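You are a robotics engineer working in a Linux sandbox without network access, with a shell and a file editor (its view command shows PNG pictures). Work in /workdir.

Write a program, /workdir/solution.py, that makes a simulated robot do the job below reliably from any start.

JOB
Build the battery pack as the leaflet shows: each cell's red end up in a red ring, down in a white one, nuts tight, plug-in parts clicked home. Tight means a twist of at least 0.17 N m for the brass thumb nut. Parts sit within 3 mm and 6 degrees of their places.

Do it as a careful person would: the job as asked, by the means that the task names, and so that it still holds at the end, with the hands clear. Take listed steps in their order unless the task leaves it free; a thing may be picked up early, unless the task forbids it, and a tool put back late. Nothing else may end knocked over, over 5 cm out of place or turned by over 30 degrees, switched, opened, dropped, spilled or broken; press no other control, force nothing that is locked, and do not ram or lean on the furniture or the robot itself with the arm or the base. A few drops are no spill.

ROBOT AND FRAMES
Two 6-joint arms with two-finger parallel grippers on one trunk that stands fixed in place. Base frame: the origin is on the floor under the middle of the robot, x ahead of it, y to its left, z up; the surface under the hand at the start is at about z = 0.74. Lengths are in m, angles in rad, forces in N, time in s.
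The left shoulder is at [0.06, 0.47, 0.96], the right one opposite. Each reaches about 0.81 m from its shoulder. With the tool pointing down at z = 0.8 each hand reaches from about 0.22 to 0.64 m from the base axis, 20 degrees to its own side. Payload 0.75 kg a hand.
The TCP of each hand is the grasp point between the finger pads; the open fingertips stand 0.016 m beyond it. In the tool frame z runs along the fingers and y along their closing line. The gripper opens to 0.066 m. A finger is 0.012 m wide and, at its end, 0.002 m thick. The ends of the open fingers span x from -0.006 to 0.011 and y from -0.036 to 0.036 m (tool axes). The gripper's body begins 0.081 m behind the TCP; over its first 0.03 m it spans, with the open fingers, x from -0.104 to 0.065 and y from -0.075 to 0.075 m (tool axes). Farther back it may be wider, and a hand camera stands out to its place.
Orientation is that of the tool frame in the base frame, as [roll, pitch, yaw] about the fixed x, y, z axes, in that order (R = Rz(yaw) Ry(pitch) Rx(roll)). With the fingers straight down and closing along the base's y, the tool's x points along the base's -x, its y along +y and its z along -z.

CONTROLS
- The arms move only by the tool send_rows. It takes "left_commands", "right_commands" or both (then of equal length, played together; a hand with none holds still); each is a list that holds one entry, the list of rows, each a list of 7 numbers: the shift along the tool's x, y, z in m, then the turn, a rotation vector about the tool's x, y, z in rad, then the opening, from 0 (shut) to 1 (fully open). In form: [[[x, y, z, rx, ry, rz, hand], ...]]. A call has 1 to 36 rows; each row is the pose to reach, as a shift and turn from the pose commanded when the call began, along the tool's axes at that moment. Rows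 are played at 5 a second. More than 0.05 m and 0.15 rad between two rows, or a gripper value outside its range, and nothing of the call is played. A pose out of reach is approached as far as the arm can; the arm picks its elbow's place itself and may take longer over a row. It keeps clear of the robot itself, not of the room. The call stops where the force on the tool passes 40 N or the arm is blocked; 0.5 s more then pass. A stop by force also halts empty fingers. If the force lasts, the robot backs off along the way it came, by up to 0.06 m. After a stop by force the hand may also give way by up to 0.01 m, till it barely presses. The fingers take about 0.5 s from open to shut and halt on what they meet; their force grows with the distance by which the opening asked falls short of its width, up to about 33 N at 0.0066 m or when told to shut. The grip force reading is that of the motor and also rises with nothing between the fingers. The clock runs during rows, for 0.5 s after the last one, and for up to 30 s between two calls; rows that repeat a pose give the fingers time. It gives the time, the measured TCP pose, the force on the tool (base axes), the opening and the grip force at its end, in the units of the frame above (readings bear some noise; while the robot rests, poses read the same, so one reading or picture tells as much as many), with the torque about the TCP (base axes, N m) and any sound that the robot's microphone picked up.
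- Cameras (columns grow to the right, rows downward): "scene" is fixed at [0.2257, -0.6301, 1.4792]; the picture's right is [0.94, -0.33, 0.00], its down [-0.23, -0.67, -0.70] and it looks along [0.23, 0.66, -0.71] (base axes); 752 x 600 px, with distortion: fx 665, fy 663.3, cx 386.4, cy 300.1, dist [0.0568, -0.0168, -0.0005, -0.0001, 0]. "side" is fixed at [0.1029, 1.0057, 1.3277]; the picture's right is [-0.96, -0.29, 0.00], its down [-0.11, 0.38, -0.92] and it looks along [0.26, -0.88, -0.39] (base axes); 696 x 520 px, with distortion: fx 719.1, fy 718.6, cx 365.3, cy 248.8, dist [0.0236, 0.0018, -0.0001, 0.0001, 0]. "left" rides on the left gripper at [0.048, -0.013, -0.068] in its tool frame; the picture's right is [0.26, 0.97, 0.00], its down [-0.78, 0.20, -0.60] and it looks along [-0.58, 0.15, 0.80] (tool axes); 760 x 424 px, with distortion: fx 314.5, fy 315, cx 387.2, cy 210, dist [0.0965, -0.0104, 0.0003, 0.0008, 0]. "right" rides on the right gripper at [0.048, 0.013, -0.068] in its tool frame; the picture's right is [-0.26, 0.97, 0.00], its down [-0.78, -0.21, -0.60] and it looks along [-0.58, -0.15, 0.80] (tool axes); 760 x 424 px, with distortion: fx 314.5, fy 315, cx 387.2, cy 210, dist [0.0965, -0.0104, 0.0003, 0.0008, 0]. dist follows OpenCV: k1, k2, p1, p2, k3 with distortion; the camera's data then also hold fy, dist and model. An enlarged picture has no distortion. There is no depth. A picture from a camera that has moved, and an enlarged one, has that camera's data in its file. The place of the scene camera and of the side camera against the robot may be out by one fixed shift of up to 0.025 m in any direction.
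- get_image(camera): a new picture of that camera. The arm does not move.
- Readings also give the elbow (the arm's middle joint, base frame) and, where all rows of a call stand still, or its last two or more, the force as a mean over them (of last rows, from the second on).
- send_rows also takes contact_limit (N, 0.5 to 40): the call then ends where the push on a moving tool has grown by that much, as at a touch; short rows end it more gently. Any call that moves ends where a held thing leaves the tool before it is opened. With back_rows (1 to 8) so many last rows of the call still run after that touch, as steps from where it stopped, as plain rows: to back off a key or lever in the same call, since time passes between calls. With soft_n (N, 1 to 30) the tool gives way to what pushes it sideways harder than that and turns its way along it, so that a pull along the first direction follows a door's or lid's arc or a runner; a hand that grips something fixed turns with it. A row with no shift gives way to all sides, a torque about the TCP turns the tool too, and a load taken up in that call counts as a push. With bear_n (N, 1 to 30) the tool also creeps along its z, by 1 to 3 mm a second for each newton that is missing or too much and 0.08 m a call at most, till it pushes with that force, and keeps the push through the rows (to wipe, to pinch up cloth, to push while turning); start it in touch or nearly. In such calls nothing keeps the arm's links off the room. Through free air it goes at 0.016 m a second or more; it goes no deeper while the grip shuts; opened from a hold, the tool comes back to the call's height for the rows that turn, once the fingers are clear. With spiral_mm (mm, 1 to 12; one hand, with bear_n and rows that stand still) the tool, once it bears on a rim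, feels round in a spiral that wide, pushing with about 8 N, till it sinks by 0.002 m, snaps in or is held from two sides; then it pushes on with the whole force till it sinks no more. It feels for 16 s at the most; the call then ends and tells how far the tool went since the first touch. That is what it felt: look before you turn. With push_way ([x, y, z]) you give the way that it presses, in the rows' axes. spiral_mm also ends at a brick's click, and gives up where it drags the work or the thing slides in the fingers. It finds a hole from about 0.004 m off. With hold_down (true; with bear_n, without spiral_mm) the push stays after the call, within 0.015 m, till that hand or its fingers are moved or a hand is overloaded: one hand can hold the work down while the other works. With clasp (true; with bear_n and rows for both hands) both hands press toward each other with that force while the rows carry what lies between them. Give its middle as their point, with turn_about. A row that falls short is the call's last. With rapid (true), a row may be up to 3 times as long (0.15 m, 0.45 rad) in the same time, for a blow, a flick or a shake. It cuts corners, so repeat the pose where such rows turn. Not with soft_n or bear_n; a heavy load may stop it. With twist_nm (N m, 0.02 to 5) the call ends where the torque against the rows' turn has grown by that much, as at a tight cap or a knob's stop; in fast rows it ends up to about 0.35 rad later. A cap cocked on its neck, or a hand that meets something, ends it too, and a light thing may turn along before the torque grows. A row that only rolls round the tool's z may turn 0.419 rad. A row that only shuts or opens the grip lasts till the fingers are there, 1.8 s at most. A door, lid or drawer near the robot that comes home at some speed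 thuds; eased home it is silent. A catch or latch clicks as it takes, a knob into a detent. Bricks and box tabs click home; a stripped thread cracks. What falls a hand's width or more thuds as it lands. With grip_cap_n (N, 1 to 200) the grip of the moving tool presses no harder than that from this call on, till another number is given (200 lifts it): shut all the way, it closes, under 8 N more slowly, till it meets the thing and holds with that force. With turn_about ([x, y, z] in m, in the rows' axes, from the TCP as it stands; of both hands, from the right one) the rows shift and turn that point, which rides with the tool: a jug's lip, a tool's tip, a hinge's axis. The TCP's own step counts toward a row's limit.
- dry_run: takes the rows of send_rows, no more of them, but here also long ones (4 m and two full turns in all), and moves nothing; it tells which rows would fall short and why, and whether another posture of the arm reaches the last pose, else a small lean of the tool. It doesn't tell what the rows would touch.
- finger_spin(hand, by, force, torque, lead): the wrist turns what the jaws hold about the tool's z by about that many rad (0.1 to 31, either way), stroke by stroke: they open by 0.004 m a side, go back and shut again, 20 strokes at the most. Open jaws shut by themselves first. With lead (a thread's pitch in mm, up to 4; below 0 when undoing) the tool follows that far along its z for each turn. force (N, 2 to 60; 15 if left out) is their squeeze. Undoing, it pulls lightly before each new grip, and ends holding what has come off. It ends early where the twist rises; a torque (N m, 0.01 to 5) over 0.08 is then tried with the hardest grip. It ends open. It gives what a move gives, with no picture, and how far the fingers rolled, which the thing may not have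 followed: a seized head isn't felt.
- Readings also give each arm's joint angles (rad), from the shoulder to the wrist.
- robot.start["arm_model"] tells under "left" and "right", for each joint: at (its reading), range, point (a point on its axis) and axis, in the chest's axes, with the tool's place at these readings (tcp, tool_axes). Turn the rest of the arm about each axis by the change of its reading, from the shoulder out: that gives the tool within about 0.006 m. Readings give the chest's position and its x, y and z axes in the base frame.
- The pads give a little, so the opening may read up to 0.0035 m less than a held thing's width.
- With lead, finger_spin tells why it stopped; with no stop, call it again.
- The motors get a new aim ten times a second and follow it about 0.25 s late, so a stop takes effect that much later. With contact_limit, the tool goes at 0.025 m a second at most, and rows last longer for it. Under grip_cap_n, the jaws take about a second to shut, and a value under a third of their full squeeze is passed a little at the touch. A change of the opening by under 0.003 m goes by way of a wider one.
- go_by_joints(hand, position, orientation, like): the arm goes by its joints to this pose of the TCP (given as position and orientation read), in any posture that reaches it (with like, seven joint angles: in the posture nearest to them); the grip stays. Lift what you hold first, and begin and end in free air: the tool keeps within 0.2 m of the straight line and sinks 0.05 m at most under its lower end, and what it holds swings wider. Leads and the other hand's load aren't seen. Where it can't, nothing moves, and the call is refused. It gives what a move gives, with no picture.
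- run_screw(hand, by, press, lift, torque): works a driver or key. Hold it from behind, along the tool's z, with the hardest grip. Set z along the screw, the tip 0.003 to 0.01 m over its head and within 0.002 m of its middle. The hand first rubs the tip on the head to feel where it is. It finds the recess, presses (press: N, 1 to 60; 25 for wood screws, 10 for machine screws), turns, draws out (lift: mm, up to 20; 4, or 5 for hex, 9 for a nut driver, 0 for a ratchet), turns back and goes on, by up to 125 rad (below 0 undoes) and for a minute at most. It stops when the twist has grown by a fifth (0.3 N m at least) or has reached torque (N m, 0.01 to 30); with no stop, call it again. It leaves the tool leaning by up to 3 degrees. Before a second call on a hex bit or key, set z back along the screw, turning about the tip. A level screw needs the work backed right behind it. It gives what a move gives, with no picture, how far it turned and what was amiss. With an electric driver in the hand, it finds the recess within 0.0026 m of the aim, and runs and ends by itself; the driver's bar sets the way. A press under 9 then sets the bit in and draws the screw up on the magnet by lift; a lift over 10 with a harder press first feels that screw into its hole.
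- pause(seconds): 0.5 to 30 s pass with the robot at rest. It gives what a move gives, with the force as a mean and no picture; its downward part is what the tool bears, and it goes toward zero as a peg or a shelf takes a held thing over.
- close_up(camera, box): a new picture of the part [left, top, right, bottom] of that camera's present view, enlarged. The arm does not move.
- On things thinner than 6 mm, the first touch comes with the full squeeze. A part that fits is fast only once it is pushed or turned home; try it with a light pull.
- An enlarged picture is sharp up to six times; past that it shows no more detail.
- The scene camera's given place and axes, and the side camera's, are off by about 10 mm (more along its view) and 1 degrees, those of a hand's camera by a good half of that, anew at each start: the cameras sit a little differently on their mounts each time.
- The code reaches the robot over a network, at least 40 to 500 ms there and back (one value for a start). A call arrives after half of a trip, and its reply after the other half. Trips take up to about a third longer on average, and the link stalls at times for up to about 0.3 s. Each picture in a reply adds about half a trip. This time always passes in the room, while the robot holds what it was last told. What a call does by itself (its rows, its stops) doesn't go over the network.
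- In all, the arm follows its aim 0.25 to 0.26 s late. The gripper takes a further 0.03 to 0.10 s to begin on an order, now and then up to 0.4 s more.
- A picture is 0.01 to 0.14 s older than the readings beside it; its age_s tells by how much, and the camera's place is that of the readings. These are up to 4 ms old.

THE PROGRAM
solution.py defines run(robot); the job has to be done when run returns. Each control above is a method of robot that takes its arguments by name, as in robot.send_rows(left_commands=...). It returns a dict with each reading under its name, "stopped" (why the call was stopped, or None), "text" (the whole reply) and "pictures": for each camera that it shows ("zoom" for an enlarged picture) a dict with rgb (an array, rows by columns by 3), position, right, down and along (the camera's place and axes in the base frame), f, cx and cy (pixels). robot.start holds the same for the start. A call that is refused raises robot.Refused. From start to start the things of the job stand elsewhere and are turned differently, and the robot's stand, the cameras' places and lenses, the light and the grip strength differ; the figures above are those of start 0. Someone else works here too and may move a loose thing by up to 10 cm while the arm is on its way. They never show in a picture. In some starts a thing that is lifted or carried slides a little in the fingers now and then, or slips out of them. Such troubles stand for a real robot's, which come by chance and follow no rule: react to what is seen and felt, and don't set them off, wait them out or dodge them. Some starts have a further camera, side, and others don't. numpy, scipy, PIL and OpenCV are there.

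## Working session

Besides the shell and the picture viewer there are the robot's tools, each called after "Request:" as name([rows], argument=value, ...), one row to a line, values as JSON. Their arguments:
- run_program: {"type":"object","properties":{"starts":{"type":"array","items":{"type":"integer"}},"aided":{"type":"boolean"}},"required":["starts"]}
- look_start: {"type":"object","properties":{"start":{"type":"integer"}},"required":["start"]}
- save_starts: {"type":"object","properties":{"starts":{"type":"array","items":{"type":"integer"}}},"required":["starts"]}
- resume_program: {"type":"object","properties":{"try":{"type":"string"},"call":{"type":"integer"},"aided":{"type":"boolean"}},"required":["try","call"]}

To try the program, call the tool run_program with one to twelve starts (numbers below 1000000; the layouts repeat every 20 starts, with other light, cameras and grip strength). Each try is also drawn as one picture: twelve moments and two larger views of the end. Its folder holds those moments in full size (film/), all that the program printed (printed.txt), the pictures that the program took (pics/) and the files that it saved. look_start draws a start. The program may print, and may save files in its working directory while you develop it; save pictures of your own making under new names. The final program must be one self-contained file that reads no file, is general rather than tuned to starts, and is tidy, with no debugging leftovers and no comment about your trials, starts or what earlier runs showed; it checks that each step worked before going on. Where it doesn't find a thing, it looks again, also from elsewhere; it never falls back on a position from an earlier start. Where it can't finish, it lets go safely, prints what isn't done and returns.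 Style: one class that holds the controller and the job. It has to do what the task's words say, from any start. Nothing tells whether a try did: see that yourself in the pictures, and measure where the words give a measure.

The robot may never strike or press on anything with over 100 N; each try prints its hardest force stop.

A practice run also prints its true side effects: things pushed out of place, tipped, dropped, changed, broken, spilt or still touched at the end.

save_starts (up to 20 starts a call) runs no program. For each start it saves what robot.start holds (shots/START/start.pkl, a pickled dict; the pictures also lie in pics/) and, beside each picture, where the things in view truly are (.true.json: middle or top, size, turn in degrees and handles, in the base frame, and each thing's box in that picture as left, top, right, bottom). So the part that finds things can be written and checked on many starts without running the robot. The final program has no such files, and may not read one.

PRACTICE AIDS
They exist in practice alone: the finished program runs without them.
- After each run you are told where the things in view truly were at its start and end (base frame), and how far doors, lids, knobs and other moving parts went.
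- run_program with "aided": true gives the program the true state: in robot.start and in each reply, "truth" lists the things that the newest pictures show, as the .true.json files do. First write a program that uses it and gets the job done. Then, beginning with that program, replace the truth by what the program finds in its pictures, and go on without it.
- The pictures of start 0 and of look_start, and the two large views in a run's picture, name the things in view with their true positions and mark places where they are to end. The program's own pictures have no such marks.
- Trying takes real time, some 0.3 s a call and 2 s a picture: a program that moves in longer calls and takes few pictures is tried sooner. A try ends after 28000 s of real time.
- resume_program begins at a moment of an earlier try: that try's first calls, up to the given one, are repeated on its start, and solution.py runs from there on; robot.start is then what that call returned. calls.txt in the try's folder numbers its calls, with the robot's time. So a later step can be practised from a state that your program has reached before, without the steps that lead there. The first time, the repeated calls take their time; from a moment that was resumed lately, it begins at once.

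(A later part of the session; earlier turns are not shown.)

```bash
cd /workdir; cat src/p5_find.py; sed -n 1,200p src/p6_control.py
```

```text
# ---------------------------------------------------------------------------- finding things

BLACK = OPPONENT @ COLOURS["black"]


def finger_edges(view, pose, width, sides=(1, -1)):
    """The fingers' outlines as a view should show them, for a hand at this pose."""
    points, ways, insides = [], [], []
    for side in sides:
        for *corners, number in FINGER_EDGES:
            start, end, inside = place(pose, on_finger(corners, side, width))
            points.append(start + np.outer(np.arange(1, number + 1) / (number + 1), end - start))
            ways.append(np.tile(unit(end - start), (number, 1)))
            insides.append(np.tile(inside, (number, 1)))
    points, ways, insides = (np.concatenate(listed) for listed in (points, ways, insides))
    pixels = project(view, points)
    normals = unit(project(view, points + 1e-4 * ways) - pixels)[:, ::-1] * (1, -1)
    normals *= np.sign(((pixels - project(view, insides)) * normals).sum(1))[:, None]
    return chosen(Record(points=points, pixels=pixels, normals=normals, outward=np.zeros(len(points)),
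                         change=np.tile([90.0, 10, 10], (len(points), 1)), inner=np.tile(BLACK, (len(points), 1))),
                  in_sight(view, pixels))


def fit_fingers(view, width):
    """Where a view posed in the hand's frame shows the hand, and the share of the fingers' edges met."""
    slopes, rates, shifts, tips = slope_field(view, 2, 30, BLACK), [], [], np.zeros(3)
    for side in (1, -1):
        edges = finger_edges(view, np.eye(4), width, [side])
        edges = chosen(edges, edges.points[:, 2] > -21 * MM)
        for way, shift in zip(np.eye(2), best_shift(edges, 30, slopes, 2, BLACK)[0]):
            rates.append(pixel_rates(view, edges.points, np.tile(way, (len(edges.points), 1)), tips)[:, :3])
            shifts.append(np.full(len(edges.points), shift))
    pose = frame(np.linalg.lstsq(np.concatenate(rates), np.concatenate(shifts), rcond=None)[0])
    belief = np.linalg.inv(leeway(6, 0.4))
    for reach in (16, 12, 8, 6, 4, 3, 2, 2):
        edges = finger_edges(view, pose, width)
        shift, plain = find_edges(view, edges, reach)
        rates, weights = pixel_rates(view, edges.points, edges.normals, pose[:3, 3]), plain
        for _ in range(6):
            step = np.linalg.solve(rates.T @ (rates * weights[:, None]) + belief,
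                                   rates.T @ (weights * shift) - belief @ steps(pose, tips))
            weights = plain / (1 + (3 * (rates @ step - shift) / reach) ** 2)
        pose = motion(step, pose[:3, 3]) @ pose
    return pose, (weights > 0.4).mean()


def hide_fingers(view, pose, width):
    """Mark as unusable what the fingers of a hand at this pose cover."""
    margin = max(1, int(view.focal[0] / 60))
    for points in (FINGER, KNUCKLE):
        for side in (1, -1):
            pixels = project(view, place(pose, on_finger(points, side, width)))
            outline = cv2.convexHull(np.clip(pixels, -3e4, 3e4).astype(np.int32))
            cv2.fillConvexPoly(view.usable, outline, 0)
            cv2.polylines(view.usable, [outline], True, 0, margin)


def colours_at(view, points):
    """The colours that the view shows at those of the points that it covers."""
    pixels = project(view, points)
    pixels = pixels[in_sight(view, pixels)]
    return sample(view.rgb, pixels[None])[0].astype(float) if len(pixels) else np.zeros((0, 3))


def circle(diameter, x, y, z):
    flat = rim(disc(diameter, x, y), 1.5 * MM)[0]
    return np.c_[flat, np.full(len(flat), z * MM)]


def redness(colours):
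    return (colours[:, 0] - colours[:, 1]) / np.maximum(colours[:, 0] + colours[:, 1], 1)


def red_end(view, cell):
    """Which end of a cell (1 or -1 along its z) is red, by the end that faces the camera; 0 if that is unclear."""
    facing = unit(view.pose[:3, 3] - cell.pose[:3, 3]) @ cell.pose[:3, 2]
    colours = colours_at(view, place(cell.pose, circle(10, 0, 0, 32 * np.sign(facing))))
    if abs(facing) < 0.45 or len(colours) < 10:
        return 0
    red = np.median(redness(colours))
    return int(np.sign(facing)) * (1 if red > 0.33 else -1 if -0.1 < red < 0.22 else 0)


def from_above(view, height):
    """The view redrawn at a pixel a millimetre on a level, its usable part and the place of its corner."""
    size = 700
    corner = on_level(view, view.centre * (1, 0.6), height) - size / 2 * MM * (EX + EY)
    points = corner + MM * np.dstack([*np.meshgrid(np.arange(size), np.arange(size)), np.zeros((size, size))])
    pixels = project(view, points)
    usable = in_sight(view, pixels.reshape(-1, 2)).reshape(size, size)
    return sample(view.rgb, np.clip(pixels, -1e4, 1e4)), usable & (length(points - view.pose[:3, 3]) < 0.6), corner


def holder_guess(view, level):
    """The pose, but for a half turn, at which the view is most like the holder's eight rings."""
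    rgb, usable, corner = from_above(view, level + RING_LEVEL * MM)
    light, radius = np.log(rgb[..., 0].astype(np.float32) + 10), np.hypot(*np.mgrid[-17:18, -17:18])
    inner, ring, outer = (cv2.filter2D(light, -1, band / band.sum()) for band in
                          (np.float32((radius >= low) & (radius < high)) for low, high in ((5, 9), (10.3, 12.7), (13.7, 16))))
    rings = cv2.dilate(np.clip(np.minimum(ring - inner, ring - outer), 0, 0.4) * usable, np.ones((3, 3)))
    rings, best = np.pad(rings, 50), (0, None)
    for yaw in np.arange(0, 180, 3) * DEG:
        corners = np.round(50 + np.array(POCKETS) @ turn(yaw * EZ)[:2, :2].T).astype(int)
        votes = sum(rings[y:y + len(light), x:x + len(light)] for x, y in corners)
        y, x = np.unravel_index(votes.argmax(), votes.shape)
        if votes.max() > best[0]:
            best = votes.max(), upright(corner + MM * np.array([x, y, -RING_LEVEL]), yaw)
    return best[1]


def read_holder(view, pose):
    """The holder as the view shows it at this pose: turned as its yellow plug tells, with its rings' colours."""
    def yellowness(trial):
        colours = colours_at(view, place(trial, circle(6, -62, -40, 18)))
        return np.median((colours[:, 1] - colours[:, 2]) / (colours[:, 1] + colours[:, 2] + 1)) if len(colours) else 0

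    pose = max(pose, pose @ upright(0, np.pi), key=yellowness)
    rings = [colours_at(view, place(pose, circle(23, *pocket, RING_LEVEL))) for pocket in POCKETS]
    if yellowness(pose) < 0.25 or min(len(colours) for colours in rings) < 15:
        return None
    paints = ["red" if np.median(redness(colours)) > 0.22 else "white" for colours in rings]
    return Record(kind="holder", pose=pose, paints=paints, model=holder_model(paints))


# What gives a part away: hues (degrees), least saturation and brightness, the patch's height above the
# mat and its sides (mm).
LOOKS = {
    "cell": ((160, 196), 0.42, 60, 10, (65, 18)),
    "grid": (None, 0, 135, 18, (164, 59)),
    "plate": ((8, 28), 0.6, 90, 3, (52, 44)),
    "cover": ((210, 235), 0.5, 50, 18, (164, 59)),
    "nut": ((36, 58), 0.63, 80, 8, (26, 24)),
    "board": ((345, 370), 0.55, 60, 13, (45, 30)),
    "fuse": ((197, 220), 0.55, 80, 18, (19, 9)),
    "probe": ((105, 155), 0.4, 50, 38, (20, 13)),
}


def sightings(view, kind, level, mat):
    """Rough poses of the patches that have this kind of part's colour and size and lie on the mat."""
    hues, least_saturation, least_value, height, sides = LOOKS[kind]
    rgb, usable, corner = from_above(view, level + height * MM)
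    rgb = cv2.GaussianBlur(rgb, (0, 0), 0.8) * np.float32(np.divide(COLOURS["mat"], mat))
    hue, saturation, value = cv2.split(cv2.cvtColor(rgb, cv2.COLOR_RGB2HSV))
    on_mat = (np.abs(hue - 34) < 9) & (np.abs(saturation - 0.45) < 0.14)
    match = saturation < 0.25 if hues is None else (hue - hues[0]) % 360 < hues[1] - hues[0]
    match = np.uint8(match & (saturation > least_saturation) & (value > least_value) & usable)
    match = cv2.morphologyEx(match, cv2.MORPH_OPEN, np.ones((2, 2)))
    match = cv2.morphologyEx(match, cv2.MORPH_CLOSE, np.ones((7, 7)))
    poses, border = [], cv2.dilate(np.uint8(~usable), np.ones((5, 5)), borderValue=1)
    for outline in cv2.findContours(match, cv2.RETR_EXTERNAL, cv2.CHAIN_APPROX_SIMPLE)[0]:
        middle, size, angle = cv2.minAreaRect(outline)
        if not all(0.65 * side - 2 < seen < 1.25 * side + 9 for seen, side in zip(sorted(size)[::-1], sides)):
            continue
        if border[outline[:, 0, 1], outline[:, 0, 0]].any() and (max(size) < 0.96 * sides[0] or min(size) < 0.85 * sides[1]):
            continue
        around = np.zeros_like(match)
        cv2.polylines(around, [np.int32(cv2.boxPoints((middle, np.add(size, 24), angle)))], True, 1, 5)
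        if on_mat[(around > 0) & usable].sum() > 0.3 * usable[around > 0].sum():
            yaw = (angle + 90 * (size[1] > size[0]) + 90 * (kind == "plate")) * DEG
            pose = upright(corner + MM * np.r_[middle, REST[kind] - height], yaw)
            poses.append(pose @ LYING if kind == "cell" else pose)
    return poses
# ---------------------------------------------------------------------------- the job

TABLE = 0.74
COUNTS = {"cell": 8, "grid": 1, "plate": 2, "cover": 1, "nut": 2, "board": 1, "fuse": 1, "probe": 1}

APPROACH, RELEASE = 5 * MM, 2.5 * MM
STROKE, PITCH, NUT_DOWN = 90 * DEG, 1 * MM, 1.1 * MM
# The twist (N m) that ends each stroke on a nut that is nearly down; a weak grip slips before the higher ones.
TWISTS, PROOFS = [0.26] * 7 + [0.22] * 2, [0.2] * 2 + [0.175] * 6
RELAY_SPOTS = [(0.385, 0), (0.385, 0.06), (0.385, -0.06), (0.345, 0.03), (0.345, -0.03), (0.42, 0.1), (0.42, -0.14)]
RETRIES = [(0, 0), (0, 0), (0.8, 0), (-0.8, 0), (0, 0.8), (0, -0.8)]
LOOKOUT = {"grid": -60 * MM, "cover": -85 * MM}
# For each joint (rad): how far the command has to lead it against gravity and against friction, the step
# below which friction is left alone, and how freely it is used to take out a small miss.
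SAG = 1e-3 * np.array([0, -16, -8, 0, 0, 0])
FRICTION = 1e-3 * np.array([1.5, 12, 8, 4, 3, 3])
SLIGHT = 1e-3 * np.array([0.8, 2.5, 5, 4, 4, 5])
NIMBLE = 1e-3 * np.array([20, 3, 5, 10, 15, 30])


class PackBuilder:
    """Drives the two arms by what their cameras show and builds the pack."""

    def __init__(self, robot):
        self.robot, start = robot, robot.start
        chest = frame(start["chest position"], squared(start["chest axes"]))
        self.left, self.right = self.arms = [
            Record(side=side, chain=make_chain(start["arm_model"][side], chest), errors=np.zeros(18),
                   eye=None, lens=None, mat=COLOURS["mat"], held=None, grip=None, opening=SPAN, adrift=True)
            for side in ("left", "right")]
        self.take_readings(start)
        for arm in self.arms:
            arm.camera = inverse(arm.tool) @ make_view(start["pictures"][arm.side]).pose
        self.level, self.holder, self.last_seen = TABLE, None, None
        self.parts, self.stands = [], []

    # ------------------------------------------------------------------------ readings and rows

    def call(self, control, **arguments):
        reply = getattr(self.robot, control)(**arguments)
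        self.take_readings(reply)
        for arm in self.arms:
            if arm.held and arm.width < arm.held_width - 3 * MM:
                part, arm.held, arm.adrift = arm.held, None, True
                self.forget(part, "slipped from the fingers")
        return reply

    def forget(self, part, why):
        """Drop a part from what is known, so that it is looked for again."""
        self.parts = [other for other in self.parts if other is not part]
        self.last_seen = part.pose[:3, 3]
        raise RuntimeError(f"the {part.kind} {why}")

    def take_readings(self, reply):
        for arm in self.arms:
            if arm.side + "_position" in reply:
                axes = Rotation.from_euler("xyz", reply[arm.side + "_orientation"]).as_matrix()
                arm.width, arm.joints = reply[arm.side + "_gripper_width"], list(reply[arm.side + "_joint angles"])
                self.update_pose(arm, frame(reply[arm.side + "_position"], axes))

    def update_pose(self, arm, tool):
        arm.tool, arm.angles = tool, joint_angles(arm.chain, tool)
        arm.pose = hand_pose(arm.chain, arm.errors, arm.angles)
        if arm.held:
            arm.held.pose = arm.pose @ arm.grip

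    def other(self, arm):
        return self.left if arm is self.right else self.right

    def angles_for(self, arm, pose):
        return hand_angles(arm.chain, arm.errors, pose)

    def ease_at(self, arm, *poses):
        return min(ease(arm.chain, self.angles_for(arm, pose)) for pose in poses)

    def send(self, arm, aims, **options):
        """Play tool poses as rows."""
        for first in range(0, len(aims), 36):
            changes = [inverse(arm.sent) @ aim for aim in aims[first:first + 36]]
            rows = [np.r_[change[:3, 3], turn_vector(change), arm.opening / SPAN].tolist() for change in changes]
            reply = self.call("send_rows", **{arm.side + "_commands": [rows]}, **options)
            arm.sent = aims[first:first + 36][-1]
            if reply["stopped"] or "bear_n" in options:
                arm.sent, arm.adrift = self.led(arm, arm.angles), True
                break
        return reply

    def take_aim(self, arm):
        """Make the commanded pose known, at the start or after the robot has steered by itself. Needs free air."""
        arm.sag, arm.ways, arm.adrift = SAG.copy(), np.zeros(6), False
        arm.sent = forward(arm.chain, arm.angles + arm.sag)
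        self.call("go_by_joints", hand=arm.side, position=arm.sent[:3, 3].tolist(), like=arm.joints,
                  orientation=Rotation.from_matrix(arm.sent[:3, :3]).as_euler("xyz").tolist())

    def led(self, arm, angles):
        """The pose to command so that the soft joints come to these angles."""
        return forward(arm.chain, angles + arm.sag + arm.ways * FRICTION)

    def drive(self, arm, path, free=True, **options):
        """Take the arm through these angles; what a move in free air falls short by is added to the next."""
        aims, last = [], arm.angles
        for angles in path:
            moves = np.abs(angles - last) > SLIGHT
            arm.ways, last = np.where(moves, np.sign(angles - last), arm.ways), np.where(moves, angles, last)
            aims.append(self.led(arm, angles))
        reply = self.send(arm, aims + aims[-1:], **options)
        if free and not reply["stopped"]:
            arm.sag = (arm.sag + path[-1] - arm.angles).clip(SAG - 0.04, SAG + 0.04)
        return reply

    def line(self, start, end, stride):
        """Poses along the straight way between two poses."""
        step = offset(start, end)
        number = int(max(length(step[:3]) / stride, length(step[3:]) / min(0.11, 8 * stride))) + 1
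        return [motion(step * k / number, start[:3, 3]) @ start for k in range(1, number + 1)]

    def sweep(self, arm, start, end, stride):
        """Poses on a straight way, with the hand turning as the joints allow."""
        first, last = self.angles_for(arm, start), self.angles_for(arm, end)
        turning = [hand_pose(arm.chain, arm.errors, angles) for angles in np.linspace(first, last, 9)]
        angle = 8 * max(length(offset(a, b)[3:]) for a, b in zip(turning, turning[1:]))
        number = int(max((length(end[:3, 3] - start[:3, 3]) + 0.1 * angle) / stride, 3.3 * 0.1 * angle / stride)) + 1
        return [frame(position, hand_pose(arm.chain, arm.errors, angles)[:3, :3]) for position, angles in
                zip(np.linspace(start[:3, 3], end[:3, 3], number + 1), np.linspace(first, last, number + 1))][1:]

    def glide(self, arm, goal, stride=6 * MM, **options):
        path = [self.angles_for(arm, pose) for pose in self.line(arm.pose, goal, stride)]
        return self.drive(arm, path, **options)

    def correction(self, arm, goal, points, back):
        """The small change of the nimble joints that takes out the points' miss across the way back."""
        def misses(pose):
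            miss = np.cross(place(goal, points) - place(pose, points), back)
            return np.r_[miss.ravel() / len(points) ** 0.5, offset(pose, goal)[3:] * 0.03]

        now = misses(arm.pose)
        rates = np.array([now - misses(hand_pose(arm.chain, arm.errors, arm.angles + nudge)) for nudge in np.diag(NIMBLE)])
        return NIMBLE * np.linalg.solve(rates @ rates.T + (0.2 * MM) ** 2 * np.eye(6), rates @ now)

    def close_in(self, arm, goal, least, points=np.zeros((1, 3)), back=EZ, most=25 * MM, patience=2):
        """Come up to the goal in ever shorter steps that steer the points onto their line; gives the gap that stays.

        The big joints never turn back on this way, so their friction does not throw the hand about."""
        def gap_left():
            return (place(arm.pose, points) - place(goal, points)).mean(0) @ back

        stalls, sag = 0, arm.sag
        while stalls < patience and gap_left() > 1 * MM:
            gap = gap_left()
            step = min(max(0.55 * gap, least), max(gap, 2 * MM), most)
            here, there = frame(gap * back) @ goal, frame((gap - step) * back) @ goal
            if step > 9 * MM:
                self.glide(arm, there)
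            else:
                change = self.angles_for(arm, there) - self.angles_for(arm, here) + 0.8 * self.correction(arm, goal, points, back)
                self.drive(arm, [arm.angles + share * change for share in (0.5, 1)])
            stalls, sag = (stalls + 1, sag) if gap - gap_left() < 0.35 * step else (0, arm.sag)
            self.note("  step", arm.side, step / MM, -steps(goal @ inverse(arm.pose), place(arm.pose, points).mean(0)) / U6, self.reply[arm.side + "_force"])
        arm.sag = sag
        return gap_left()

    def set_opening(self, arm, width):
        arm.opening = float(np.clip(width, 0, SPAN))
        self.send(arm, [arm.sent] * 2)

    def rest(self, arm, width=None, **options):
        """Stay put with no joint pulling either way, and set the opening."""
        arm.ways = np.zeros(6)
        arm.opening = arm.opening if width is None else float(np.clip(width, 0, SPAN))
        return self.send(arm, [self.led(arm, arm.angles)] * (1 if width is None else 5), **options)

    # ------------------------------------------------------------------------ getting about

    def bodies(self, *but):
        known = [self.holder] * (self.holder is not None) + self.stands + self.parts
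        return [body for body in known if not any(body is skipped for skipped in but)]

    def room(self, pose, points, *but):
        """How far points that go with a hand at this pose keep from the mat and from all on it."""
        points = place(pose, points)
        return min(points[:, 2].min() - self.level, clearance(points, self.bodies(*but)), 0.05)

    def travel(self, arm, goal, alone=True):
        """Take the hand and what it holds to a pose in free air, over whatever is in the way."""
        if arm.adrift:
            self.take_aim(arm)
        points = hand_points(max(arm.width, arm.opening))
        if arm.held:
            points = np.r_[points, place(arm.grip, arm.held.model.corners)]
        carried = [each.held for each in self.arms]
        top = max(arm.pose[2, 3], goal[2, 3])
        routes = [(arm.pose, goal)] + [tuple(raised(end, top + rise - end[2, 3]) for end in (arm.pose, goal))
                                       for rise in np.arange(0, 0.2, 0.02)]
        for start, end in routes:
            crossing = [start] + self.sweep(arm, start, end, 12 * MM)
            if all(self.room(pose, points, *carried) > 14 * MM for pose in crossing):
                break
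        else:
            raise RuntimeError("there is no free way for the hand")
        other = self.other(arm)
```

```bash
cd /workdir; sed -n 200,400p src/p6_control.py
```

```text
        other = self.other(arm)
        gap = min(length(place(pose, -0.11 * EZ) - place(other.pose, -0.11 * EZ)) for pose in crossing)
        if alone and gap < 0.29:
            self.park(other)
        poses = self.line(arm.pose, start, 20 * MM) if start[2, 3] > arm.pose[2, 3] else []
        poses += self.sweep(arm, start, end, 35 * MM) + (self.line(end, goal, 20 * MM) if end[2, 3] > goal[2, 3] else [])
        reply = self.drive(arm, [self.angles_for(arm, pose) for pose in poses])
        if reply["stopped"] or length(offset(arm.pose, goal)[:3]) > 25 * MM:
            raise RuntimeError(f"the {arm.side} hand was held up ({reply['stopped']})")

    def park(self, arm):
        shoulder = arm.chain.shoulder
        goal = pointing([shoulder[0] + 0.3, 0.72 * shoulder[1], self.level + 0.2], 0, 0)
        if arm.held:
            goal[:3, :3] = arm.pose[:3, :3]
        if length(goal[:3, 3] - arm.pose[:3, 3]) > 20 * MM:
            self.travel(arm, goal, alone=False)

    def outward(self, arm, point):
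        return bearing(point - arm.chain.shoulder)

    def vantage(self, arm, point, yaw, tilt, distance, ahead=18 * DEG, aside=0):
        """The hand's pose from which its camera sees the point clear of the fingers."""
        pose = pointing(0, yaw, tilt)
        sight = unit(np.array([-np.tan(ahead), np.tan(aside), 1]))
        pose[:3, 3] = point - pose[:3, :3] @ (arm.eye[:3, 3] + distance * sight)
        return pose

    def face(self, arm, point, yaws, distance, least_tilt=0):
        """Bring the camera to look at the point, from one of the yaws and as steeply as the arm can."""
        for tilt in np.arange(least_tilt, 50 * DEG, 5 * DEG):
            for yaw in yaws:
                goal = self.vantage(arm, point, yaw, tilt, distance)
                if self.ease_at(arm, goal) > 0.2 and self.room(goal, hand_points(arm.opening)) > 15 * MM:
                    self.travel(arm, goal)
                    return True
        return False

    # ------------------------------------------------------------------------ looking

    def look(self, arm, points=None, margin=10 * MM):
        """A picture from the hand's camera, enlarged to the points if there are any."""
        if points is not None:
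            local = place(inverse(arm.pose @ arm.eye), points)
            flat = (local[:, :2] / np.maximum(local[:, 2:], 0.02)).clip(-1.2, 1.2)
            pixels = arm.lens.centre + arm.lens.focal * flat * (1 + arm.lens.bulge * length(flat)[:, None] ** 2)
            scale = arm.lens.focal / local[:, 2].mean()
            half = np.maximum(np.ptp(pixels, axis=0) / 2 + scale * margin, arm.lens.size * scale * MM / 12)
            middle = (pixels.min(0) + pixels.max(0)) / 2
            box = np.r_[(middle - half).clip(0, arm.lens.size * 0.8), (middle + half).clip(arm.lens.size * 0.2, arm.lens.size)]
            picture = self.call("close_up", camera=arm.side, box=box.astype(int).tolist())["pictures"]["zoom"]
        else:
            picture = self.call("get_image", camera=arm.side)["pictures"][arm.side]
        view = make_view(picture)
        self.update_pose(arm, view.pose @ inverse(arm.camera))
        view.pose = arm.pose @ arm.eye
        for each in self.arms:
            if (place(inverse(view.pose), place(each.pose, on_finger(KNUCKLE, 1, 0)))[:, 2] > 0.02).all() or each is arm:
                hide_fingers(view, each.pose, each.width)
        return view

    def fit(self, view, bodies, spread, doubt=None, pivot=None):
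        """Fit the bodies to the view and, where it bears that out, move them there."""
        pivot = bodies[0].pose[:3, 3] if pivot is None else pivot
        result = align(view, bodies, self.bodies(*bodies), pivot, spread)
        if doubt and result.share < 0.8:
            farther = align(view, bodies, self.bodies(*bodies), pivot, spread, doubt)
            result = farther if farther.share > result.share + 0.08 else result
        result.good = result.share > 0.45 and result.count > 12
        self.note("fit", view.name, bodies[0].kind, result.share, round(result.count), steps(result.change, pivot) / U6, np.sqrt(np.diag(result.spread)) / U6)
        for body in bodies if result.good else ():
            body.pose = result.change @ body.pose
        return result

    def find_camera(self, arm):
        """Learn from the fingers in a picture how the camera sits on the hand."""
        for attempt in range(4):
            picture = self.call("get_image", camera=arm.side)["pictures"][arm.side]
            view = make_view(picture)
            view.pose = inverse(TIPS) @ arm.camera
            hand, share = fit_fingers(view, arm.width)
            if share > 0.6:
                arm.eye = inverse(hand) @ view.pose
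                arm.lens = Record(focal=view.focal, centre=view.centre, bulge=picture["dist"][0],
                                  size=np.array(view.usable.shape[::-1]))
                return
            self.travel(arm, pointing([0.3 + 0.03 * attempt, 0.4 * arm.chain.shoulder[1], self.level + 0.2], 0, 0))
        raise RuntimeError(f"the {arm.side} camera does not show the fingers")

    def spots(self, near=None):
        """Places on the table to look at, row by row or outwards from a point."""
        spots = [np.array([x, y, self.level]) for x in (0.38, 0.5, 0.29) for y in (0.2, 0.1, 0, -0.13, -0.27, -0.38, 0.3)]
        return spots if near is None else sorted(spots, key=lambda spot: length(spot + 0.06 * EX - near))

    def find_holder(self):
        arm = self.right
        for spot in self.spots(np.array([0.55, -0.02, self.level])):
            if not self.face(arm, spot, [0, self.outward(arm, spot)], 0.33):
                continue
            view = self.look(arm)
            guess = Record(kind="holder", model=holder_model(["white"] * 8), pose=holder_guess(view, self.level))
            if guess.pose is None or not self.fit(view, [guess], leeway(12, 4), (12 * MM, 4 * DEG * EZ)).good:
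                continue
            self.holder = read_holder(view, guess.pose)
            if self.holder:
                self.holder.pose = upright(self.holder.pose[:3, 3], bearing(self.holder.pose[:3, 0]))
                return
        raise RuntimeError("the holder was not found")

    def calibrate(self, arm, number):
        """Learn the arm's errors from views of the holder in widely different postures."""
        centre, sights = place(self.holder.pose, 25 * MM * EZ), []
        goals = [self.vantage(arm, centre, self.outward(arm, centre) + yaw * DEG, tilt * DEG, distance, aside=aside * DEG)
                 for yaw in range(-75, 76, 15) for tilt in (-10, 0, 10, 20, 30, 40)
                 for distance in (0.23, 0.28, 0.33) for aside in (-25, 0, 25)]
        goals = [goal for goal in goals if self.ease_at(arm, goal) > 0.2 and 0.14 < goal[2, 3] - self.level < 0.25
                 and goal[0, 3] < centre[0] + 0.02 and goal[1, 3] * np.sign(arm.chain.shoulder[1]) > -0.06]
        postures = np.array([self.angles_for(arm, goal) for goal in goals]) * (3, 2, 2, 1, 1, 0.6)
        order = [length(postures - postures.mean(0)).argmin()]
        while len(order) < min(number + 4, len(goals)):
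            order.append(length(postures[:, None] - postures[order]).min(1).argmax())
        for index in order[:1] + sorted(order[1:number], key=lambda k: postures[k, 5]) + order[number:]:
            self.travel(arm, goals[index])
            doubt = (35 * MM, 9 * DEG * EZ) if not sights else (15 * MM, 4 * DEG * EZ)
            view, seen = self.look(arm, corners(self.holder), doubt[0]), Record(**vars(self.holder))
            result = align(view, [seen], [], centre, leeway(20, 5), doubt)
            self.note("cal", arm.side, round(result.share, 2), steps(result.change, centre) / np.r_[[MM] * 3, [DEG] * 3])
            if result.share > 0.5:
                seen.pose = result.change @ seen.pose
                lever = np.eye(6)
                lever[:3, 3:] = np.cross(arm.pose[:3, 3] - centre, np.eye(3))
                sights.append(Record(angles=arm.angles, hand=inverse(seen.pose) @ arm.pose, weight=np.linalg.inv(
                    np.linalg.cholesky(lever @ result.spread @ lever.T + leeway(0.2, 0.08)))))
                self.solve_errors(arm, sights)
                centre = place(self.holder.pose, 25 * MM * EZ)
                colours = colours_at(view, place(seen.pose, np.insert(rim(oblong(190, 115), 5 * MM)[0], 2, 0, axis=1)))
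                arm.mat = np.median(colours, axis=0) if len(sights) == 1 else arm.mat
            if len(sights) == number:
                return
        if len(sights) < 4:
            raise RuntimeError(f"the {arm.side} camera does not show the holder well enough")

    def solve_errors(self, arm, sights):
        """Fit the arm's errors to the sights; the right arm's also settle where the holder stands."""
        sizes = np.r_[ERROR_SIZES, np.array([0.05, 0.05, 0.05, 0, 0, 0.2]) * (arm is self.right)]
        holder = self.holder.pose

        def misses(scaled):
            values = scaled * sizes
            moved = motion(values[18:], holder[:3, 3]) @ holder
            return np.concatenate([sight.weight @ offset(hand_pose(arm.chain, values[:18], sight.angles), moved @ sight.hand)
                                   for sight in sights] + [scaled])

        result = least_squares(misses, np.r_[arm.errors / ERROR_SIZES, np.zeros(6)], loss="soft_l1", f_scale=3, max_nfev=8)
        self.note("rms", np.sqrt((result.fun[:-24] ** 2).mean()).round(2))
        values = result.x * sizes
        arm.errors, self.holder.pose = values[:18], motion(values[18:], holder[:3, 3]) @ holder
        self.level = self.holder.pose[2, 3]
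        self.update_pose(arm, arm.tool)

    def missing(self, kind):
        return COUNTS[kind] - sum(part.kind == kind for part in self.parts)

    def survey(self, arm):
        """Take note of the parts in the hand's view that are not known yet."""
        view = self.look(arm)
        for kind in COUNTS:
            for pose in sightings(view, kind, self.level, arm.mat) if self.missing(kind) else ():
                if clearance(pose[None, :3, 3], [self.holder] + self.parts) < 6 * MM:
                    continue
                trials = [Record(kind=kind, model=MODELS[kind], pose=pose @ upright(0, yaw), seat=None)
                          for yaw in ((0, np.pi) if kind in ("cover", "board") else (0,))]
                results = [self.fit(view, [trial], leeway((4, 4, 1), (0.5, 0.5, 8)), (6 * MM, 5 * DEG * EZ)) for trial in trials]
                result, part = max(zip(results, trials), key=lambda pair: pair[0].share)
                self.note("seen", kind, part.pose[:3, 3] / MM, round(bearing(part.pose[:3, 1]) / DEG), [round(r.share, 2) for r in results])
                if result.good and self.missing(kind):
                    self.parts.append(part)
                    if kind in STANDS:
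                        self.stands.append(Record(model=STANDS[kind], pose=part.pose))

    def search_parts(self, kinds, near=None):
        """Look over the table until no part of these kinds is missing; tells whether that came about."""
        for swing in (0, 1):
            for spot in self.spots(near):
                if not any(self.missing(kind) for kind in kinds):
                    return True
                arm = self.left if spot[1] > 0 else self.right
                if not arm.held and self.face(arm, spot, [swing * self.outward(arm, spot)], 0.33 - 0.05 * swing):
                    self.survey(arm)
        return not any(self.missing(kind) for kind in kinds)

    def prepare(self):
        for arm in self.arms:
            self.find_camera(arm)
        self.find_holder()
        self.calibrate(self.right, 8)
        self.calibrate(self.left, 6)
        self.search_parts(COUNTS)
```

```bash
cd /workdir; cat src/p7_work.py src/p8_fasten.py
```

```text
    # ------------------------------------------------------------------------ choosing grips

    def merit(self, arm, pose, width, bodies, rise=45 * MM):
        """How well a hand fits at this pose and above it: over 0 where it can be, 1 where it has room to spare."""
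        freedom = (self.ease_at(arm, pose, raised(pose, rise)) - 0.1) / 0.3
        if freedom < 0:
            return freedom
        points = place(pose, hand_points(width))
        return min(freedom, min(points[:, 2].min() - self.level, clearance(points, bodies)) / (2 * MM), 1)

    def best_goal(self, arm, part, grip, width, targets, turning=False):
        """The merit and the pose of the hand that best sets a part, so gripped, on one of the targets.

        With turning, the hand must be able to give the part a clockwise stroke from there."""
        bodies, goals = self.bodies(part), [target @ inverse(grip) for target in targets]
        merits = [self.merit(arm, goal, width + 2 * RELEASE, bodies) - 0.05 * abs(self.angles_for(arm, goal)[5])
                  for goal in goals]
        if turning:
            merits = np.min([np.roll(merits, k) for k in range(round(STROKE / (ALL_ROUND.step * DEG)) + 1)], axis=0)
        return max(merits), goals[np.argmax(merits)]

    def best_hold(self, part, targets, turning=False):
        """The arm and the grip that best take a part from where it is to one of the targets."""
        best, bodies = Record(merit=-np.inf), self.bodies(part)
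        for tilt in np.arange(0, 49, 3) * DEG:
            for arm in self.arms if 1 - 0.6 * tilt > best.merit else ():
                options = []
                for width, middle, yaw in HOLDS[part.kind]:
                    hand = pointing(middle, yaw, tilt) @ frame(PAD * EZ)
                    grip = inverse(hand) @ (LYING if part.kind == "cell" else np.eye(4))
                    hand = part.pose @ inverse(grip)
                    cost = 0.6 * tilt + 0.2 * (width != HOLDS[part.kind][0][0]) + 0.05 * abs(self.angles_for(arm, hand)[5])
                    merit = self.merit(arm, hand, min(width + 2 * APPROACH, SPAN), bodies)
                    if merit > 0:
                        options.append(Record(merit=merit - cost, cost=cost, arm=arm, grip=grip, width=width, tilt=tilt, yaw=yaw, middle=middle))
                for option in sorted(options, key=lambda option: -option.merit)[:len(HOLDS[part.kind]) // len(targets) + 3]:
                    if option.merit > best.merit:
                        merit = self.best_goal(arm, part, option.grip, option.width, targets, turning)[0]
                        option.merit = min(option.merit, merit - option.cost)
                        best = option if merit > 0 and option.merit > best.merit else best
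        return best

    def hold_for(self, part, seat):
        """How to pick a part up for a seat. A cell goes into the left hand, its lower end ahead, to be passed on."""
        if part.kind != "cell":
            return self.best_hold(part, self.targets(seat), part.kind == "nut")
        hand = pointing(part.pose[:3, 3] - PAD * EZ, bearing(-seat.local[2, 2] * part.pose[:3, 2]), 0)
        width = HOLDS["cell"][0][0]
        merit = self.merit(self.left, hand, width + 2 * APPROACH, self.bodies(part))
        return Record(merit=merit if merit > 0 else -np.inf, arm=self.left, grip=inverse(hand) @ part.pose, width=width)

    # ------------------------------------------------------------------------ picking up

    def locate(self, arm, part):
        """Fit a loose part in an enlarged picture."""
        view = self.look(arm, corners(part))
        if not self.fit(view, [part], leeway((4, 4, 1.5), (0.7, 0.7, 8)), (7 * MM, 5 * DEG * EZ)).good:
            self.forget(part, "is not where it was")
        return view

    def squeeze(self, arm, part, width):
        """Shut the fingers on the part."""
        self.rest(arm, 0)
        self.note("gripped", part.kind, arm.width / MM)
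        if not width - 4 * MM < arm.width < width + 2.5 * MM:
            raise RuntimeError(f"the fingers missed the {part.kind}")
        arm.held, arm.held_width, arm.grip = part, arm.width, inverse(arm.pose) @ part.pose

    def pick(self, part, hold):
        arm = hold.arm
        self.note("hold", part.kind, arm.side, hold.merit, hold.width / MM, getattr(hold, "tilt", 0) / DEG, getattr(hold, "yaw", 0) / DEG, getattr(hold, "middle", 0) / MM)
        arm.opening = min(hold.width + 2 * APPROACH, SPAN)
        self.travel(arm, raised(part.pose @ inverse(hold.grip), 40 * MM))
        self.locate(arm, part)
        if self.close_in(arm, part.pose @ inverse(hold.grip), 6 * MM) > 4 * MM:
            raise RuntimeError(f"the fingers did not get round the {part.kind}")
        self.squeeze(arm, part, hold.width)
        self.glide(arm, raised(arm.pose, 40 * MM))

    def let_go(self, arm, room):
        arm.held = None
        self.rest(arm, arm.held_width + 1.5 * MM + 2 * room)

    def check_grip(self, arm, view):
        """Measure in the view how the held part sits in the fingers."""
        part, axes = arm.held, arm.pose[:3, :3]
        result = self.fit(view, [part], leeway((2, 1, 2), (1.5, 5, 1.5), axes), (5 * MM, 6 * DEG * axes[:, 1]),
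                          place(arm.pose, -PAD * EZ))
        if not result.good:
            raise RuntimeError(f"the {part.kind} is not seen in the fingers")
        arm.grip = inverse(arm.pose) @ part.pose
        self.note("grip", arm.grip[:3, 3] / MM, arm.grip[:3, 2] / DEG)

    def put_down(self, arm, targets):
        """Lay the held part on the mat."""
        part = arm.held
        goal = self.best_goal(arm, part, arm.grip, arm.held_width, targets)[1]
        target = goal @ arm.grip
        self.travel(arm, raised(goal, 35 * MM))
        self.check_grip(arm, self.look(arm, corners(part)))
        self.close_in(arm, raised(target @ inverse(arm.grip), -2 * MM), 4 * MM)
        self.let_go(arm, APPROACH)
        self.glide(arm, raised(arm.pose, 45 * MM))

    def relay(self, part, seat):
        """Move a part to a free place between the arms, from which it can be taken to its seat."""
        home = part.pose
        height = self.level + MM * (REST[part.kind] if part.kind not in STANDS else 0)
        for x, y in RELAY_SPOTS:
            targets = []
            for yaw in np.arange(0, 360, 360 if len(FITTINGS[part.kind].turns) > 2 and part.kind != "cell" else 45) * DEG:
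                part.pose = upright((x, y, height), yaw) @ (LYING if part.kind == "cell" else np.eye(4))
                if clearance(corners(part), self.bodies(part)) > 15 * MM:
                    targets.append((self.hold_for(part, seat).merit, part.pose))
            best = max([merit for merit, _ in targets], default=-np.inf)
            targets = [pose for merit, pose in targets if merit > best - 0.3]
            part.pose = home
            if targets and len(FITTINGS[part.kind].turns) > 2 and part.kind != "cell":
                targets = [targets[0] @ upright(0, yaw) for yaw in FITTINGS[part.kind].turns]
            hold = self.best_hold(part, targets) if targets else None
            if hold and hold.merit > -np.inf:
                self.pick(part, hold)
                self.put_down(hold.arm, targets)
                return
        raise RuntimeError(f"the {part.kind} is out of reach")

    def fetch(self, seat):
        """Get a part for the seat into a hand that can set it in."""
        part = min(self.loose(seat.kind), key=lambda part: length(part.pose[:3, 3] - (*RELAY_SPOTS[0], self.level)))
        if seat.kind == "cell":
            self.read_cell(self.left, part)
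        hold = self.hold_for(part, seat)
        if hold.merit == -np.inf:
            self.relay(part, seat)
            hold = self.hold_for(part, seat)
        if hold.merit == -np.inf:
            raise RuntimeError(f"there is no way to grip the {part.kind}")
        self.pick(part, hold)
        return self.hand_over(seat) if seat.kind == "cell" else hold.arm

    # ------------------------------------------------------------------------ cells

    def read_cell(self, arm, cell):
        """Look at one end of a lying cell and turn its frame so that z runs to the red end."""
        ahead = self.outward(arm, cell.pose[:3, 3])
        yaw = min((bearing(way * cell.pose[:3, 2]) for way in (1, -1)), key=lambda yaw: abs(wrapped(yaw - ahead)))
        for tilt in (20, 30):
            if self.face(arm, cell.pose[:3, 3], [yaw, yaw + 0.4, yaw - 0.4], 0.17, tilt * DEG):
                view = self.locate(arm, cell)
                end = red_end(view, cell)
                self.note("red end", end * cell.pose[:3, 2])
                if end:
                    cell.pose = cell.pose @ frame(axes=np.diag([1, end, end]))
                    return
        raise RuntimeError("the cell's red end was not made out")

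    def hand_over(self, seat):
        """Pass the cell from the left hand to the right one, which takes it by its upper end."""
        giver, taker, cell, up = self.left, self.right, self.left.held, seat.local[2, 2]
        tilt = max(np.arange(5, 31, 5) * DEG, key=lambda tilt: self.best_goal(
            taker, cell, inverse(frame(axes=seat.local[:3, :3]) @ cell_hold(tilt)), giver.held_width, self.targets(seat))[0] - 0.6 * tilt)
        self.note("tilt", tilt / DEG)
        self.travel(giver, pointing([0.385, 0, self.level + 0.11], -94 * DEG, 54 * DEG) @ upright(0, np.pi))
        self.rest(giver)

        def hold():
            axis = up * cell.pose[:3, 2]
            across = unit(np.cross(EZ, -axis))
            return frame(cell.pose[:3, 3], np.c_[np.cross(across, axis), across, axis]) @ cell_hold(tilt)

        taker.opening = 34 * MM
        self.travel(taker, hold() @ frame(-45 * MM * EZ), alone=False)
        view = self.look(taker, corners(cell))
        if not self.fit(view, [cell], leeway(5, 3), (10 * MM, 0 * EZ)).good:
            raise RuntimeError("the cell is not seen in the left hand")
        self.note("red end", red_end(view, cell), up)
        giver.grip, goal = inverse(giver.pose) @ cell.pose, hold()
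        self.close_in(taker, goal, 9 * MM, back=-goal[:3, 2])
        self.squeeze(taker, cell, HOLDS["cell"][0][0])
        self.let_go(giver, 8 * MM)
        self.glide(giver, giver.pose @ frame(-45 * MM * EZ))
        return taker

    # ------------------------------------------------------------------------ setting in

    def list_seats(self):
        """All seats in the leaflet's order, the cells' from the farthest to the nearest."""
        seats = [Record(kind="cell", part=None, height=0, local=frame(MM * np.r_[pocket, 42.8], np.diag([1, up, up])))
                 for pocket, up in zip(POCKETS, np.where(np.array(self.holder.paints) == "red", 1, -1))]
        seats.sort(key=lambda seat: -length(self.targets(seat)[0][:3, 3] - self.right.chain.shoulder))
        return seats + [Record(kind=kind, part=None, height=0, local=frame(MM * np.array(spot))) for kind, spot in SEATS]

    def loose(self, kind):
        return [part for part in self.parts if part.kind == kind and part.seat is None]

    def pack(self, *but):
        return [body for body in self.bodies(*but) if body is self.holder or getattr(body, "seat", None)]

    def base(self, kind):
        """What carries a part of this kind."""
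        return next(body for body in self.pack() if body.kind == FITTINGS[kind].base)

    def targets(self, seat):
        """The poses in which a part may sit in the seat."""
        return [self.base(seat.kind).pose @ seat.local @ upright(0, yaw) for yaw in FITTINGS[seat.kind].turns]

    def nearest_target(self, seat, part):
        target = min(self.targets(seat), key=lambda pose: length(offset(pose, part.pose)[3:]))
        is_round = len(FITTINGS[part.kind].turns) > 2
        return target @ upright(0, is_round * turn_vector(inverse(target) @ part.pose)[2])

    def sight_seat(self, view, seat, part):
        """Follow the pack to where the view shows it on the mat; gives the part's seated pose as seen."""
        pack, base, pivot = self.pack(part), self.base(part.kind), self.targets(seat)[0][:3, 3]
        whole = align(view, pack, self.bodies(*pack), pivot, leeway(1.5, 0.3), (4 * MM, 0 * EZ))
        self.note("pack", view.name, whole.share, round(whole.count), steps(whole.change, pivot) / U6, np.sqrt(np.diag(whole.spread)) / U6)
        if whole.share < 0.4 or whole.count < 25:
            return self.nearest_target(seat, part)
        slide = motion(steps(whole.change, pivot) * (1, 1, 0, 0, 0, 1), pivot)
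        for body in pack:
            body.pose = slide @ body.pose
        change = whole.change @ inverse(slide)
        own = align(view, shifted([base], change), self.bodies(base), pivot, leeway((0.5, 0.5, 0.3), (0.1, 0.1, 0.3)))
        self.note("base", view.name, own.share, round(own.count), steps(own.change, pivot) / U6, np.sqrt(np.diag(own.spread)) / U6)
        if own.share > 0.4 and own.count > 15:
            change = own.change @ change
        return change @ self.nearest_target(seat, part)

    def look_at_seat(self, arm, seat, part):
        target = self.nearest_target(seat, part)
        around = target[:3, 3] + 28 * MM * np.array([EX, -EX, EY, -EY]) - (part.kind == "cell") * 11 * MM * EZ
        return self.look(arm, np.r_[corners(part), place(target, part.model.corners), around], 5 * MM)

    def line_up(self, arm, seat):
        """Look at the held part and the pack; gives the hand's pose that seats the part."""
        view = self.look_at_seat(arm, seat, arm.held)
        self.check_grip(arm, view)
        return self.sight_seat(view, seat, arm.held) @ inverse(arm.grip)

    def insert(self, arm, seat):
        """Set the held part into its seat; where it catches, draw back and try a little aside."""
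        part, fitting = arm.held, FITTINGS[seat.kind]
        height = 80 * MM if seat.kind == "cell" else fitting.entry + 25 * MM
        bring_home = self.start_nut if seat.kind == "nut" else self.plug_in if fitting.base == "cover" else self.lower
        for aside in RETRIES:
            goal = self.best_goal(arm, part, arm.grip, arm.held_width, self.targets(seat), seat.kind == "nut")[1]
            self.travel(arm, frame(LOOKOUT.get(seat.kind, 0) * EX) @ raised(goal, height))
            goal = self.line_up(arm, seat)
            points = place(arm.grip, fitting.points * (1, 1, seat.local[2, 2]))
            if seat.kind in LOOKOUT:
                self.glide(arm, raised(goal, height), 10 * MM)
            else:
                self.close_in(arm, raised(goal, fitting.entry + 12 * MM), 10 * MM, points)
                goal = self.line_up(arm, seat)
            aim = frame(MM * np.r_[aside, 0]) @ goal
            self.close_in(arm, raised(aim, fitting.entry), 2.5 * MM, points)
            self.note("entry")
            if bring_home(arm, seat, aim, points):
                return
            self.glide(arm, raised(arm.pose, goal[2, 3] + fitting.entry + 20 * MM - arm.pose[2, 3]))
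        raise RuntimeError(f"the {part.kind} does not go in")

    def lower(self, arm, seat, aim, points):
        """Let a part down that slides into its seat; tells whether it got there."""
        entered = self.close_in(arm, raised(aim, FITTINGS[seat.kind].entry - 4 * MM), 2.5 * MM, points, patience=3) < 1.5 * MM
        return entered and self.close_in(arm, raised(aim, -2 * MM), 3 * MM, points, most=6 * MM) < 4 * MM

    def leave(self, arm, seat):
        """Let go of a seated part, rise and check in a picture that it sits right."""
        part = arm.held
        self.let_go(arm, RELEASE)
        self.glide(arm, raised(arm.pose, 45 * MM))
        if seat.kind in LOOKOUT:
            self.travel(arm, frame(LOOKOUT[seat.kind] * EX + 20 * MM * EZ) @ arm.pose)
        part.pose = self.nearest_target(seat, part)
        view = self.look(arm, corners(part), 20 * MM)
        part.pose = seated = raised(self.sight_seat(view, seat, part), seat.height)
        result = self.fit(view, [part], leeway(1.5, 1.5), (4 * MM, 0 * EZ))
        if not result.good or length(offset(seated, part.pose)[:3]) > 2.5 * MM:
            raise RuntimeError(f"the {part.kind} does not sit right")
        part.pose, part.seat, seat.part = raised(self.nearest_target(seat, part), seat.height), seat, part

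    def fill(self, seat):
        self.note("SEAT", seat.kind, seat.local[:3, 3] / MM, seat.local[2, 2])
        if seat.part is None:
            arm = self.fetch(seat)
            self.insert(arm, seat)
            self.leave(arm, seat)
        if seat.kind == "nut":
            self.tighten(seat)

    # ------------------------------------------------------------------------ nuts

    def swing(self, arm, hand, nut, angles, **options):
        """Take the hand round the nut's axis: to this pose turned by each of the angles, as the thread leads."""
        poses = [motion(np.r_[PITCH * angle / (2 * np.pi) * EZ, angle * EZ], nut.pose[:3, 3]) @ hand for angle in angles]
        return self.drive(arm, [self.angles_for(arm, pose) for pose in poses], **options)

    def stroke(self, arm, nut, push=0, **options):
        """Turn the gripped nut clockwise."""
        return self.swing(arm, raised(arm.pose, -push), nut, np.linspace(0, -STROKE, 15)[1:], free=False, **options)

    def start_nut(self, arm, seat, aim, points):
        """Press the nut lightly on its stud and give it a first stroke; tells whether the thread has taken."""
        self.close_in(arm, raised(aim, 3 * MM), 2.5 * MM, points)
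        self.stroke(arm, arm.held, 3 * MM)
        goal = self.line_up(arm, seat)
        miss = place(arm.pose, points[0]) - place(goal, points[0])
        self.note("nut started", miss / MM)
        seat.height = miss[2]
        return length(miss[:2]) < 1.5 * MM and miss[2] < 6.5 * MM

    def sight_nut(self, arm, seat):
        """Look at a nut on its stud and measure how high it still stands above the cover."""
        nut = seat.part
        view = self.look_at_seat(arm, seat, nut)
        seated = self.sight_seat(view, seat, nut)
        nut.pose = raised(seated, seat.height)
        if not self.fit(view, [nut], leeway((0.4, 0.4, 1), 0.5)).good:
            raise RuntimeError("the nut is not seen on its stud")
        seat.height = nut.pose[2, 3] - seated[2, 3]

    def run_down(self, seat, twists):
        """Turn a started nut down stroke by stroke; tells whether the twist ended a stroke with the nut down."""
        nut = seat.part
        hold = self.best_hold(nut, self.targets(seat), turning=True)
        if hold.merit == -np.inf:
            raise RuntimeError("the nut is out of reach")
        arm, opening = hold.arm, hold.width + 7.5 * MM
        start = self.best_goal(arm, nut, hold.grip, hold.width, self.targets(seat), turning=True)[1]
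        start = frame(-(start @ hold.grip)[:3, 3]) @ start
        self.note("tighten", arm.side, hold.merit, hold.tilt / DEG, bearing(start[:3, 1]) / DEG - 90)
        arm.opening = opening
        self.travel(arm, upright(nut.pose[:3, 3] + 35 * MM * EZ, -STROKE) @ start)
        self.sight_nut(arm, seat)
        self.close_in(arm, upright(nut.pose[:3, 3], -STROKE) @ start, 6 * MM)
        for _ in range(60):
            self.swing(arm, frame(nut.pose[:3, 3]) @ start, nut, np.linspace(-STROKE, 0, 15)[1:])
            self.sight_nut(arm, seat)
            miss = (inverse(arm.pose) @ frame(nut.pose[:3, 3]) @ start)[:3, 3]
            self.note("REGRIP height", seat.height / MM, "miss", miss / MM, "holder", self.holder.pose[:2, 3] / MM, bearing(self.holder.pose[:3, 0]) / DEG, "sag", arm.sag * 1e3)
            if length(miss / (2.5, 1.8, 2.5)) > 1 * MM:
                self.swing(arm, frame(nut.pose[:3, 3]) @ start, nut, np.linspace(0, -STROKE, 15)[1:], free=False)
                continue
            self.set_opening(arm, 0)
            if abs(arm.width - hold.width) > 3.5 * MM:
                raise RuntimeError("the fingers missed the nut")
            limit = {"twist_nm": twists.pop(0)} if seat.height < NUT_DOWN else {}
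            before = arm.pose
            reply = self.stroke(arm, nut, **limit)
            self.note("STROKE", steps(arm.pose @ inverse(before), nut.pose[:3, 3]) / U6, reply[arm.side + "_force"], list(reply[arm.side + "_ft_torque"]), reply[arm.side + "_grip_force"], limit, reply["stopped"])
            self.set_opening(arm, opening)
            if reply["stopped"] or not twists:
                break
            seat.height = max(seat.height - PITCH * STROKE / (2 * np.pi), 0)
        self.glide(arm, raised(arm.pose, 45 * MM))
        return arm.adrift and seat.height < NUT_DOWN

    def tighten(self, seat):
        """Run the nut down until it resists, then take hold afresh and prove the twist."""
        if not (self.run_down(seat, TWISTS + PROOFS) and self.run_down(seat, list(PROOFS))):
            raise RuntimeError("the nut is not tight")

    # ------------------------------------------------------------------------ plug-in parts

    def plug_in(self, arm, seat, aim, points):
        if self.close_in(arm, raised(aim, FITTINGS[seat.kind].entry - 3 * MM), 2.5 * MM, points, patience=3) > 1.5 * MM:
            return False
        self.note("entered")
        self.close_in(arm, raised(aim, -3 * MM), 2.5 * MM, points, most=5 * MM, patience=6)
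        goal = self.line_up(arm, seat)
        self.note("pressed", (place(arm.pose, points) - place(goal, points)).mean(0) / MM)
        return True
```

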